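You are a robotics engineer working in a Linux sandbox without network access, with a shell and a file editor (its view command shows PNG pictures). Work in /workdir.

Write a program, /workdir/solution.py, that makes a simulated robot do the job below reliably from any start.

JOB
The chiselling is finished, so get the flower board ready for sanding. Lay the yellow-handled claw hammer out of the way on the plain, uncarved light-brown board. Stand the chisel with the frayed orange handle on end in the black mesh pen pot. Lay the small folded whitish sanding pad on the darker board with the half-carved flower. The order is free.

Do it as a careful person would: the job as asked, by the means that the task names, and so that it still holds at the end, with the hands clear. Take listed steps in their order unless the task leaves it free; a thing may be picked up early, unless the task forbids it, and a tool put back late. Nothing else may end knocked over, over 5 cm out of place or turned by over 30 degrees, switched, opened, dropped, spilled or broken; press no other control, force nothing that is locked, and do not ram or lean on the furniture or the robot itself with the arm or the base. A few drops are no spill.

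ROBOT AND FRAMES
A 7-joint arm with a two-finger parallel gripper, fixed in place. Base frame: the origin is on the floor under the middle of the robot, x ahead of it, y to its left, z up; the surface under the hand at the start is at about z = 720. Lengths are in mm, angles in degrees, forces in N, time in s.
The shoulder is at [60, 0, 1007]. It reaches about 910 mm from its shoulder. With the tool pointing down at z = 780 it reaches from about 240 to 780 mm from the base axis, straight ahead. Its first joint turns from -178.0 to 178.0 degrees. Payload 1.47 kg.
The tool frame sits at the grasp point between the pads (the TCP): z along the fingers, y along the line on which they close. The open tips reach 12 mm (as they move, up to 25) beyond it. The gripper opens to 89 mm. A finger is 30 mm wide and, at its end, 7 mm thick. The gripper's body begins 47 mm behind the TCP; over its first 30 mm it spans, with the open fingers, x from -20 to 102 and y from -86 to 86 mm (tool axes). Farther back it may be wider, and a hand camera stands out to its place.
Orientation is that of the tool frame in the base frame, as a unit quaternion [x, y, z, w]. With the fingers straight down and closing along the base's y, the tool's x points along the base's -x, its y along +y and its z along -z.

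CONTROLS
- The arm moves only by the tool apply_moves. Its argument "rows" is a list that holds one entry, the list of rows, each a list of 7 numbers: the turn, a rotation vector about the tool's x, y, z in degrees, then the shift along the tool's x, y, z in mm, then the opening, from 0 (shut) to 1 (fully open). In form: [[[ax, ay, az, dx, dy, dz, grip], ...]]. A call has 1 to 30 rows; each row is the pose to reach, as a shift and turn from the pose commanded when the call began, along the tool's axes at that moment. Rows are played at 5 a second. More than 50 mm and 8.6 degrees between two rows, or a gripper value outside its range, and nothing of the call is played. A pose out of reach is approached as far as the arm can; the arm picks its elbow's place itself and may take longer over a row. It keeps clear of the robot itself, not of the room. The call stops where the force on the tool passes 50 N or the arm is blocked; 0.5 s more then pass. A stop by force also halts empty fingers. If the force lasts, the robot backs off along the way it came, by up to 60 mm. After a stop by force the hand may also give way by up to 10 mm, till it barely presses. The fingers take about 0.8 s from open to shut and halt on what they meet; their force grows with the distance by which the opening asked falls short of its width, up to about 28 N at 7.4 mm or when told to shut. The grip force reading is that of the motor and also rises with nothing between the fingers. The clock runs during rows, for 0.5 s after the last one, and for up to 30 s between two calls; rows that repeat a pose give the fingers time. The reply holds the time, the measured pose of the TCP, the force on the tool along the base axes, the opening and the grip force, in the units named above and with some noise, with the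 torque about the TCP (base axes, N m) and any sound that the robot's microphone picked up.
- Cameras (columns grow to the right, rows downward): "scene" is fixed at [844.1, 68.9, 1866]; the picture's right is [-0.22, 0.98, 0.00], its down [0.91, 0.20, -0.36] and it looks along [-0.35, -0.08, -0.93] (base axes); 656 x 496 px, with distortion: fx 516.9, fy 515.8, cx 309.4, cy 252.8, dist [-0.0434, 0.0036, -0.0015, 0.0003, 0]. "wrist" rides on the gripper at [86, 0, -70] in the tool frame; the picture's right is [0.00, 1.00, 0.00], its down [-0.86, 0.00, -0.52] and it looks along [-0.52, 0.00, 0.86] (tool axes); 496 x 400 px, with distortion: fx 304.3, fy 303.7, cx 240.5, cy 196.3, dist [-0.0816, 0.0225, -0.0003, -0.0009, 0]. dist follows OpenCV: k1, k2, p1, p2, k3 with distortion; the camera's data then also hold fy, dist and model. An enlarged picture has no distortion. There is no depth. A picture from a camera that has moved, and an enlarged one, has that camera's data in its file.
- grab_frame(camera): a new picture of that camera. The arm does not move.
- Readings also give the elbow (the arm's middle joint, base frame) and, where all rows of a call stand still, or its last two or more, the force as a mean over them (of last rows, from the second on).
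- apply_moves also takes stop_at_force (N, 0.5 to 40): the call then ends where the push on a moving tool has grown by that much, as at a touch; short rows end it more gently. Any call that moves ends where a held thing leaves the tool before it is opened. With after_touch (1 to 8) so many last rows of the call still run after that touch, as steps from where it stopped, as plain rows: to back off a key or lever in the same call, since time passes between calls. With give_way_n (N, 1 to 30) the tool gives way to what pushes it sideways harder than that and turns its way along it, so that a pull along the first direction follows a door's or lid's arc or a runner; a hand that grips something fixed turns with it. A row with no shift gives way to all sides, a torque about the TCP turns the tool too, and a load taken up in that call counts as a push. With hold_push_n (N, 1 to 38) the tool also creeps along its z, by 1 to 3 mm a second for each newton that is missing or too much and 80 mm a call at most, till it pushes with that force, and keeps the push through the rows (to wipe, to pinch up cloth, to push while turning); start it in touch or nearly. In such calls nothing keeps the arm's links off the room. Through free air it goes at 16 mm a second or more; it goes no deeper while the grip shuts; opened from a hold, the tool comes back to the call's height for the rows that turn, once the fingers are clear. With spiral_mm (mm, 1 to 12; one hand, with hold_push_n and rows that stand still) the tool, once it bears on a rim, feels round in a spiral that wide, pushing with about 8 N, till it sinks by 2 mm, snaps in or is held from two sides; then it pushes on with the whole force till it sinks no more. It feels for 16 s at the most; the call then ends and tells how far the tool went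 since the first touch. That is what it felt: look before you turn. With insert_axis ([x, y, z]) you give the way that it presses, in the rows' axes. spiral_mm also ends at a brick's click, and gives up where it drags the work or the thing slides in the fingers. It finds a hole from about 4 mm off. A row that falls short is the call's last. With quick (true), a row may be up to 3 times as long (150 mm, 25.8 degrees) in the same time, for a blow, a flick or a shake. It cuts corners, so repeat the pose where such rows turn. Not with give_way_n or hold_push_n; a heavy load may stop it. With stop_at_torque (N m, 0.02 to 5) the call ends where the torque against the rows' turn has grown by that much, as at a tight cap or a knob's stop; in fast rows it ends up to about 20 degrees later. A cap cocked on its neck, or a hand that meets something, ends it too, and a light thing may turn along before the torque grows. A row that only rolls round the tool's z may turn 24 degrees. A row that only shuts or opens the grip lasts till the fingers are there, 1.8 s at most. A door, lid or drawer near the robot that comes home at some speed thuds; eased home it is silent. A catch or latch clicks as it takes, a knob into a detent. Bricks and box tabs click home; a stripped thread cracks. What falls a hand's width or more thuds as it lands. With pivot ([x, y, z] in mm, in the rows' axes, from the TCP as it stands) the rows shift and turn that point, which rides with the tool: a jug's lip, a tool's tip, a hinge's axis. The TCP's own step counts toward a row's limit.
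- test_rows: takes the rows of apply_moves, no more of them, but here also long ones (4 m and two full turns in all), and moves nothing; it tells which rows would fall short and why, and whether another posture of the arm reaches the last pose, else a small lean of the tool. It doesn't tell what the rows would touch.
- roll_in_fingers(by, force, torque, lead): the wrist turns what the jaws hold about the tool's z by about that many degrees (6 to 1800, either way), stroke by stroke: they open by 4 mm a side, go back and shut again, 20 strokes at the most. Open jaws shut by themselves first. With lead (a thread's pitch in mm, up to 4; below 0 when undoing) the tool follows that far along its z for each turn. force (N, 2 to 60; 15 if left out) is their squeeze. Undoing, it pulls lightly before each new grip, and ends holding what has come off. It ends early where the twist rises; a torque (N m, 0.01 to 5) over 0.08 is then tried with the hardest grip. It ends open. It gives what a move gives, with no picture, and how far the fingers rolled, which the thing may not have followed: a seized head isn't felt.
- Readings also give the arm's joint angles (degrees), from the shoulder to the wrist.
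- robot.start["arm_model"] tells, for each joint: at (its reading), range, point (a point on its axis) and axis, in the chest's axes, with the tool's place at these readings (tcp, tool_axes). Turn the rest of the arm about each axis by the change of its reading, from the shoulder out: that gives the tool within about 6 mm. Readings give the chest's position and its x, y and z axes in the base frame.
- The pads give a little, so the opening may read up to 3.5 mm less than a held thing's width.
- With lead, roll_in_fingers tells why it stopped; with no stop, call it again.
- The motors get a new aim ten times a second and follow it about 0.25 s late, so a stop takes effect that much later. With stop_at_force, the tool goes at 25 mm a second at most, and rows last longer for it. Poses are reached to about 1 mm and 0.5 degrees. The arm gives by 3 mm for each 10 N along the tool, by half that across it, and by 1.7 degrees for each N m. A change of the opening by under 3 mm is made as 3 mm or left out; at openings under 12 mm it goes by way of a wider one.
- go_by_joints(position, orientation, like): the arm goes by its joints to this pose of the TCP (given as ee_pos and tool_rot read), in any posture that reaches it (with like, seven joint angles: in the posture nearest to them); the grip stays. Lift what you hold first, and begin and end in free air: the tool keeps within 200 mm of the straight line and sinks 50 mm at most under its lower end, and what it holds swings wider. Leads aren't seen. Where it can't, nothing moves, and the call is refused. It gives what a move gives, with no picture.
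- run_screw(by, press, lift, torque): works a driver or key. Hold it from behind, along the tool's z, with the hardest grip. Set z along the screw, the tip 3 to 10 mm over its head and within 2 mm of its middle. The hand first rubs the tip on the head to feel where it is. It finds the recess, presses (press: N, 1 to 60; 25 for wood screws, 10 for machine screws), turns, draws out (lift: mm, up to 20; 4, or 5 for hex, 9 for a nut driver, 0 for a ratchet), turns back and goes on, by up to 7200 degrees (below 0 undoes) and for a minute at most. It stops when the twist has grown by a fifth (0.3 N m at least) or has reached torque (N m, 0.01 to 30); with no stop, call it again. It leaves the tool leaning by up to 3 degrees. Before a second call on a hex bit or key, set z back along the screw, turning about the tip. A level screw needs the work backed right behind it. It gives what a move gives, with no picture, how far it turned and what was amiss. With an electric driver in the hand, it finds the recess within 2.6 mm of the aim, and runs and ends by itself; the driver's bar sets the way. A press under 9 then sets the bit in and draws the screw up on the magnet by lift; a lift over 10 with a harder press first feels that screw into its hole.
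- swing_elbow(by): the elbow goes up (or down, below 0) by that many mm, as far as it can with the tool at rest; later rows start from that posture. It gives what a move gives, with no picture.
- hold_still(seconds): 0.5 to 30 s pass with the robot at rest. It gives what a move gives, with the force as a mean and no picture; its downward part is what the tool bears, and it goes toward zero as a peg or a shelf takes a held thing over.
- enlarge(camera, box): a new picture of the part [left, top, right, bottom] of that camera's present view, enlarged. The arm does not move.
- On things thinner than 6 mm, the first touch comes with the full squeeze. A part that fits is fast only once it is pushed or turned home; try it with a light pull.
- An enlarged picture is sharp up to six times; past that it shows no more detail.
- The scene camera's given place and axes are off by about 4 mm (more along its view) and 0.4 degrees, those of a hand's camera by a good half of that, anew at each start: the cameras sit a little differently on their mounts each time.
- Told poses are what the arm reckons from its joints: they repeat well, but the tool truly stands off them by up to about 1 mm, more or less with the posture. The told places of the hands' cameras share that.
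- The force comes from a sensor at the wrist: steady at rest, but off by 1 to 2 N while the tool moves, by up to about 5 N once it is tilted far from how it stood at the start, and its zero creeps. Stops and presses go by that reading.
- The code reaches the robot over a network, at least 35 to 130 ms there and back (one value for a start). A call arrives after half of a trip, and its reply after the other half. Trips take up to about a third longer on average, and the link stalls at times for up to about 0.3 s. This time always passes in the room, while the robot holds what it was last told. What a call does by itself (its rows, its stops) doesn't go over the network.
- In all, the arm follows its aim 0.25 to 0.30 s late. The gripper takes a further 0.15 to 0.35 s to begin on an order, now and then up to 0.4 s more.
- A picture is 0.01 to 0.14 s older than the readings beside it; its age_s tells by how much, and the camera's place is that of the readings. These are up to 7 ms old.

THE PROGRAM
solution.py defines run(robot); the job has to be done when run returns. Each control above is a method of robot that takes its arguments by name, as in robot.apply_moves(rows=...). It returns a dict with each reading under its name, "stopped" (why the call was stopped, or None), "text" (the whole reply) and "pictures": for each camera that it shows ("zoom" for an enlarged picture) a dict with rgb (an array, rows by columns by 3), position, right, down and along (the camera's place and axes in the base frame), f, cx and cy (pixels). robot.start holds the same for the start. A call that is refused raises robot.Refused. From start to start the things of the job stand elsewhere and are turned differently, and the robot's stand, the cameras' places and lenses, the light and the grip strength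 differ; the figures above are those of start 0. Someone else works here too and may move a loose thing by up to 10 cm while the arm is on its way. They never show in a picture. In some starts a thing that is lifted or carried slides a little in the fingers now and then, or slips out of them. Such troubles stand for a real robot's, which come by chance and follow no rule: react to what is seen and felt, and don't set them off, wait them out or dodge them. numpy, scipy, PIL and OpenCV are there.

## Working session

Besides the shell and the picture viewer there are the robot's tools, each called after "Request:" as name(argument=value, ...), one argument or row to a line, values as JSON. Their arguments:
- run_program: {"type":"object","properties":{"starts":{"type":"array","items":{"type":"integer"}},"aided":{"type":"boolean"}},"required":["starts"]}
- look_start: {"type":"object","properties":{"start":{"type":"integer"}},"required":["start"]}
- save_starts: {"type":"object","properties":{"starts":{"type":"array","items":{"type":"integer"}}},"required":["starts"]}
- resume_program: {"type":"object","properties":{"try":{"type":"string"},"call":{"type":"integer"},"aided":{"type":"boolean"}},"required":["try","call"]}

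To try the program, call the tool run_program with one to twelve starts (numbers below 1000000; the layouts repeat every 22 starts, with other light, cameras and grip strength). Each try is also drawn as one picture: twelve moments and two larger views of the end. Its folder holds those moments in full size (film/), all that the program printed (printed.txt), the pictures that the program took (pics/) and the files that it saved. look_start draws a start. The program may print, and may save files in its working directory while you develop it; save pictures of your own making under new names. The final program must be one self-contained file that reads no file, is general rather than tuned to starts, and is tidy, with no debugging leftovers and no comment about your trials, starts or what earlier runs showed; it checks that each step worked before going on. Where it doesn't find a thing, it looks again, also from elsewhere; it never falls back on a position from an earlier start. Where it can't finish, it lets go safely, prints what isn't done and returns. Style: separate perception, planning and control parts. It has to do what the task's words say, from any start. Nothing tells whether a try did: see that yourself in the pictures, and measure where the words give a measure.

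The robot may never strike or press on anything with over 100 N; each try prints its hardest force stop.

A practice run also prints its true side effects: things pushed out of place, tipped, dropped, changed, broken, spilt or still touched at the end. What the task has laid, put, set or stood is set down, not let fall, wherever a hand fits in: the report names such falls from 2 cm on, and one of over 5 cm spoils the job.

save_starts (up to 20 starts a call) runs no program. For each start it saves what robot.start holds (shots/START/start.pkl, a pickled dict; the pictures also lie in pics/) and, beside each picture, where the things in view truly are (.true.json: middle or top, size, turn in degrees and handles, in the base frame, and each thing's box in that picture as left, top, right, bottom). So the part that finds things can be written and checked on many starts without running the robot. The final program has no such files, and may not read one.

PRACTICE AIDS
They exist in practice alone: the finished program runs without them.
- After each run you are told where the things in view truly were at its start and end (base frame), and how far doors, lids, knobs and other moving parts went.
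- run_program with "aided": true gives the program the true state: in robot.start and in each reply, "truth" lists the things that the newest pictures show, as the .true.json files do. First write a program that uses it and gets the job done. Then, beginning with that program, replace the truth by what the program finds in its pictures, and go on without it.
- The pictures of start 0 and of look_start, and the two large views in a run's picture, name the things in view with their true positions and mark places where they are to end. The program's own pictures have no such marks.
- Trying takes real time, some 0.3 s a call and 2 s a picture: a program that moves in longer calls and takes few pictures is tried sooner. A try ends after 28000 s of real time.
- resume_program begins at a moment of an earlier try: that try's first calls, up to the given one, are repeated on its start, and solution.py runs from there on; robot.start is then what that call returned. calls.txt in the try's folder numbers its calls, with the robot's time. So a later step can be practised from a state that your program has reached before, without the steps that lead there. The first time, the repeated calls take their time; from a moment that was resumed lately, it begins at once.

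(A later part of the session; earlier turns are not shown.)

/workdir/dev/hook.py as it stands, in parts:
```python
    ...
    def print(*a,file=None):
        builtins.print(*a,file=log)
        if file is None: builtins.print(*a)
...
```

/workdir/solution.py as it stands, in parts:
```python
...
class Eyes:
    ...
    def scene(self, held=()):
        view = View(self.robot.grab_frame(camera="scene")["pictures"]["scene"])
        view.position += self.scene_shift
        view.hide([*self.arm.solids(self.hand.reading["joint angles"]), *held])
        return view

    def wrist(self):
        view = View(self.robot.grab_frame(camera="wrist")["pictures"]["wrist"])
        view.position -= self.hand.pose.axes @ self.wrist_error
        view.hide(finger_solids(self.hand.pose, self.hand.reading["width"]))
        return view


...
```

```bash
cd /workdir; cmp solution.py runs/038_start76129/solution.py && cmp solution.py runs/037_start401/solution.py && echo "same file as tested"; cat runs/038_start9451/printed.txt; sed -n 52,80p runs/038_start9451/calls.txt | tr '\n' ';'; echo; python3 - <<'E'
from PIL import Image, ImageDraw
import glob
fs=sorted(glob.glob('runs/038_start9451/pics/*wrist.png'))[-3:]+[sorted(glob.glob('runs/038_start9451/pics/*scene.png'))[-1]]
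print(fs)
W,H=496,400
im=Image.new('RGB',(W*4,H))
for i,f in enumerate(fs):
    t=Image.open(f).convert('RGB').resize((W,H)); ImageDraw.Draw(t).text((5,5),f.split('/')[-1],fill='white'); im.paste(t,(i*W,0))
im.save('dev/o.png')
E
```

```text
same file as tested
done
52 130.7 s apply_moves;53 130.8 s grab_frame;54 132.3 s apply_moves;55 132.4 s grab_frame;56 133.7 s apply_moves;57 136.8 s apply_moves;58 138.7 s apply_moves;59 141.1 s apply_moves;60 141.2 s grab_frame;61 144.0 s apply_moves;62 144.2 s grab_frame;63 145.3 s apply_moves;64 149.7 s apply_moves;65 151.2 s apply_moves;66 152.4 s apply_moves;67 152.6 s grab_frame;68 154.0 s apply_moves;69 156.2 s apply_moves;70 157.4 s hold_still;71 158.8 s apply_moves;72 160.3 s apply_moves;73 160.4 s grab_frame;74 162.7 s apply_moves;75 165.4 s apply_moves;76 168.3 s go_by_joints;77 168.5 s grab_frame;
['runs/038_start9451/pics/071_wrist.png', 'runs/038_start9451/pics/085_wrist.png', 'runs/038_start9451/pics/091_wrist.png', 'runs/038_start9451/pics/096_scene.png']
```

View /workdir/dev/o.png

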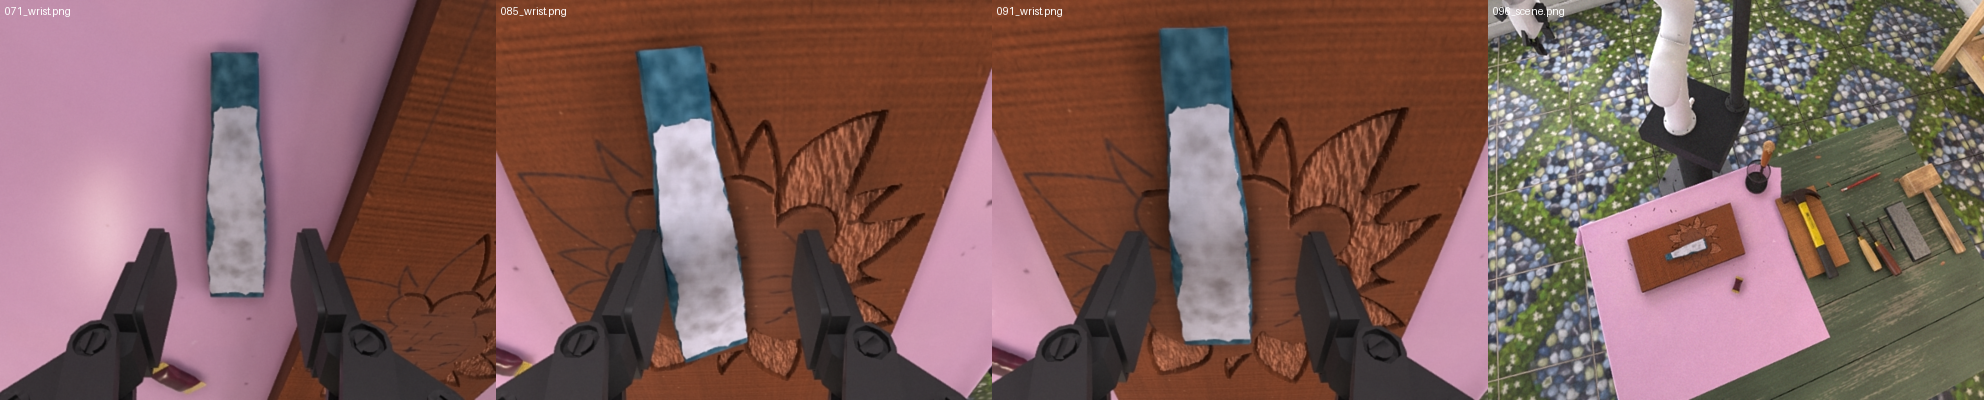

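View /workdir/runs/038_start9451/film.png

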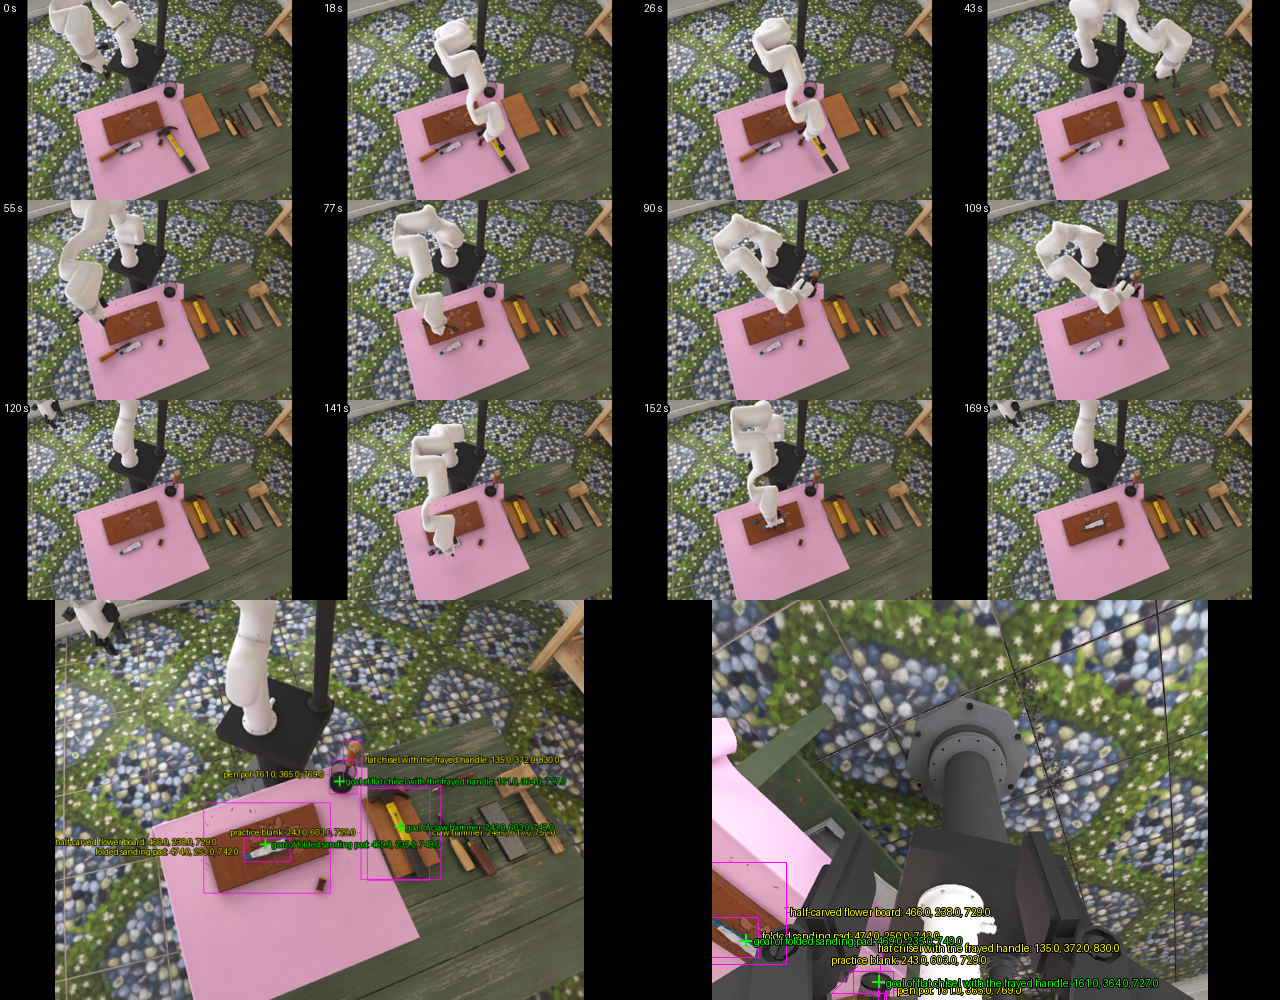

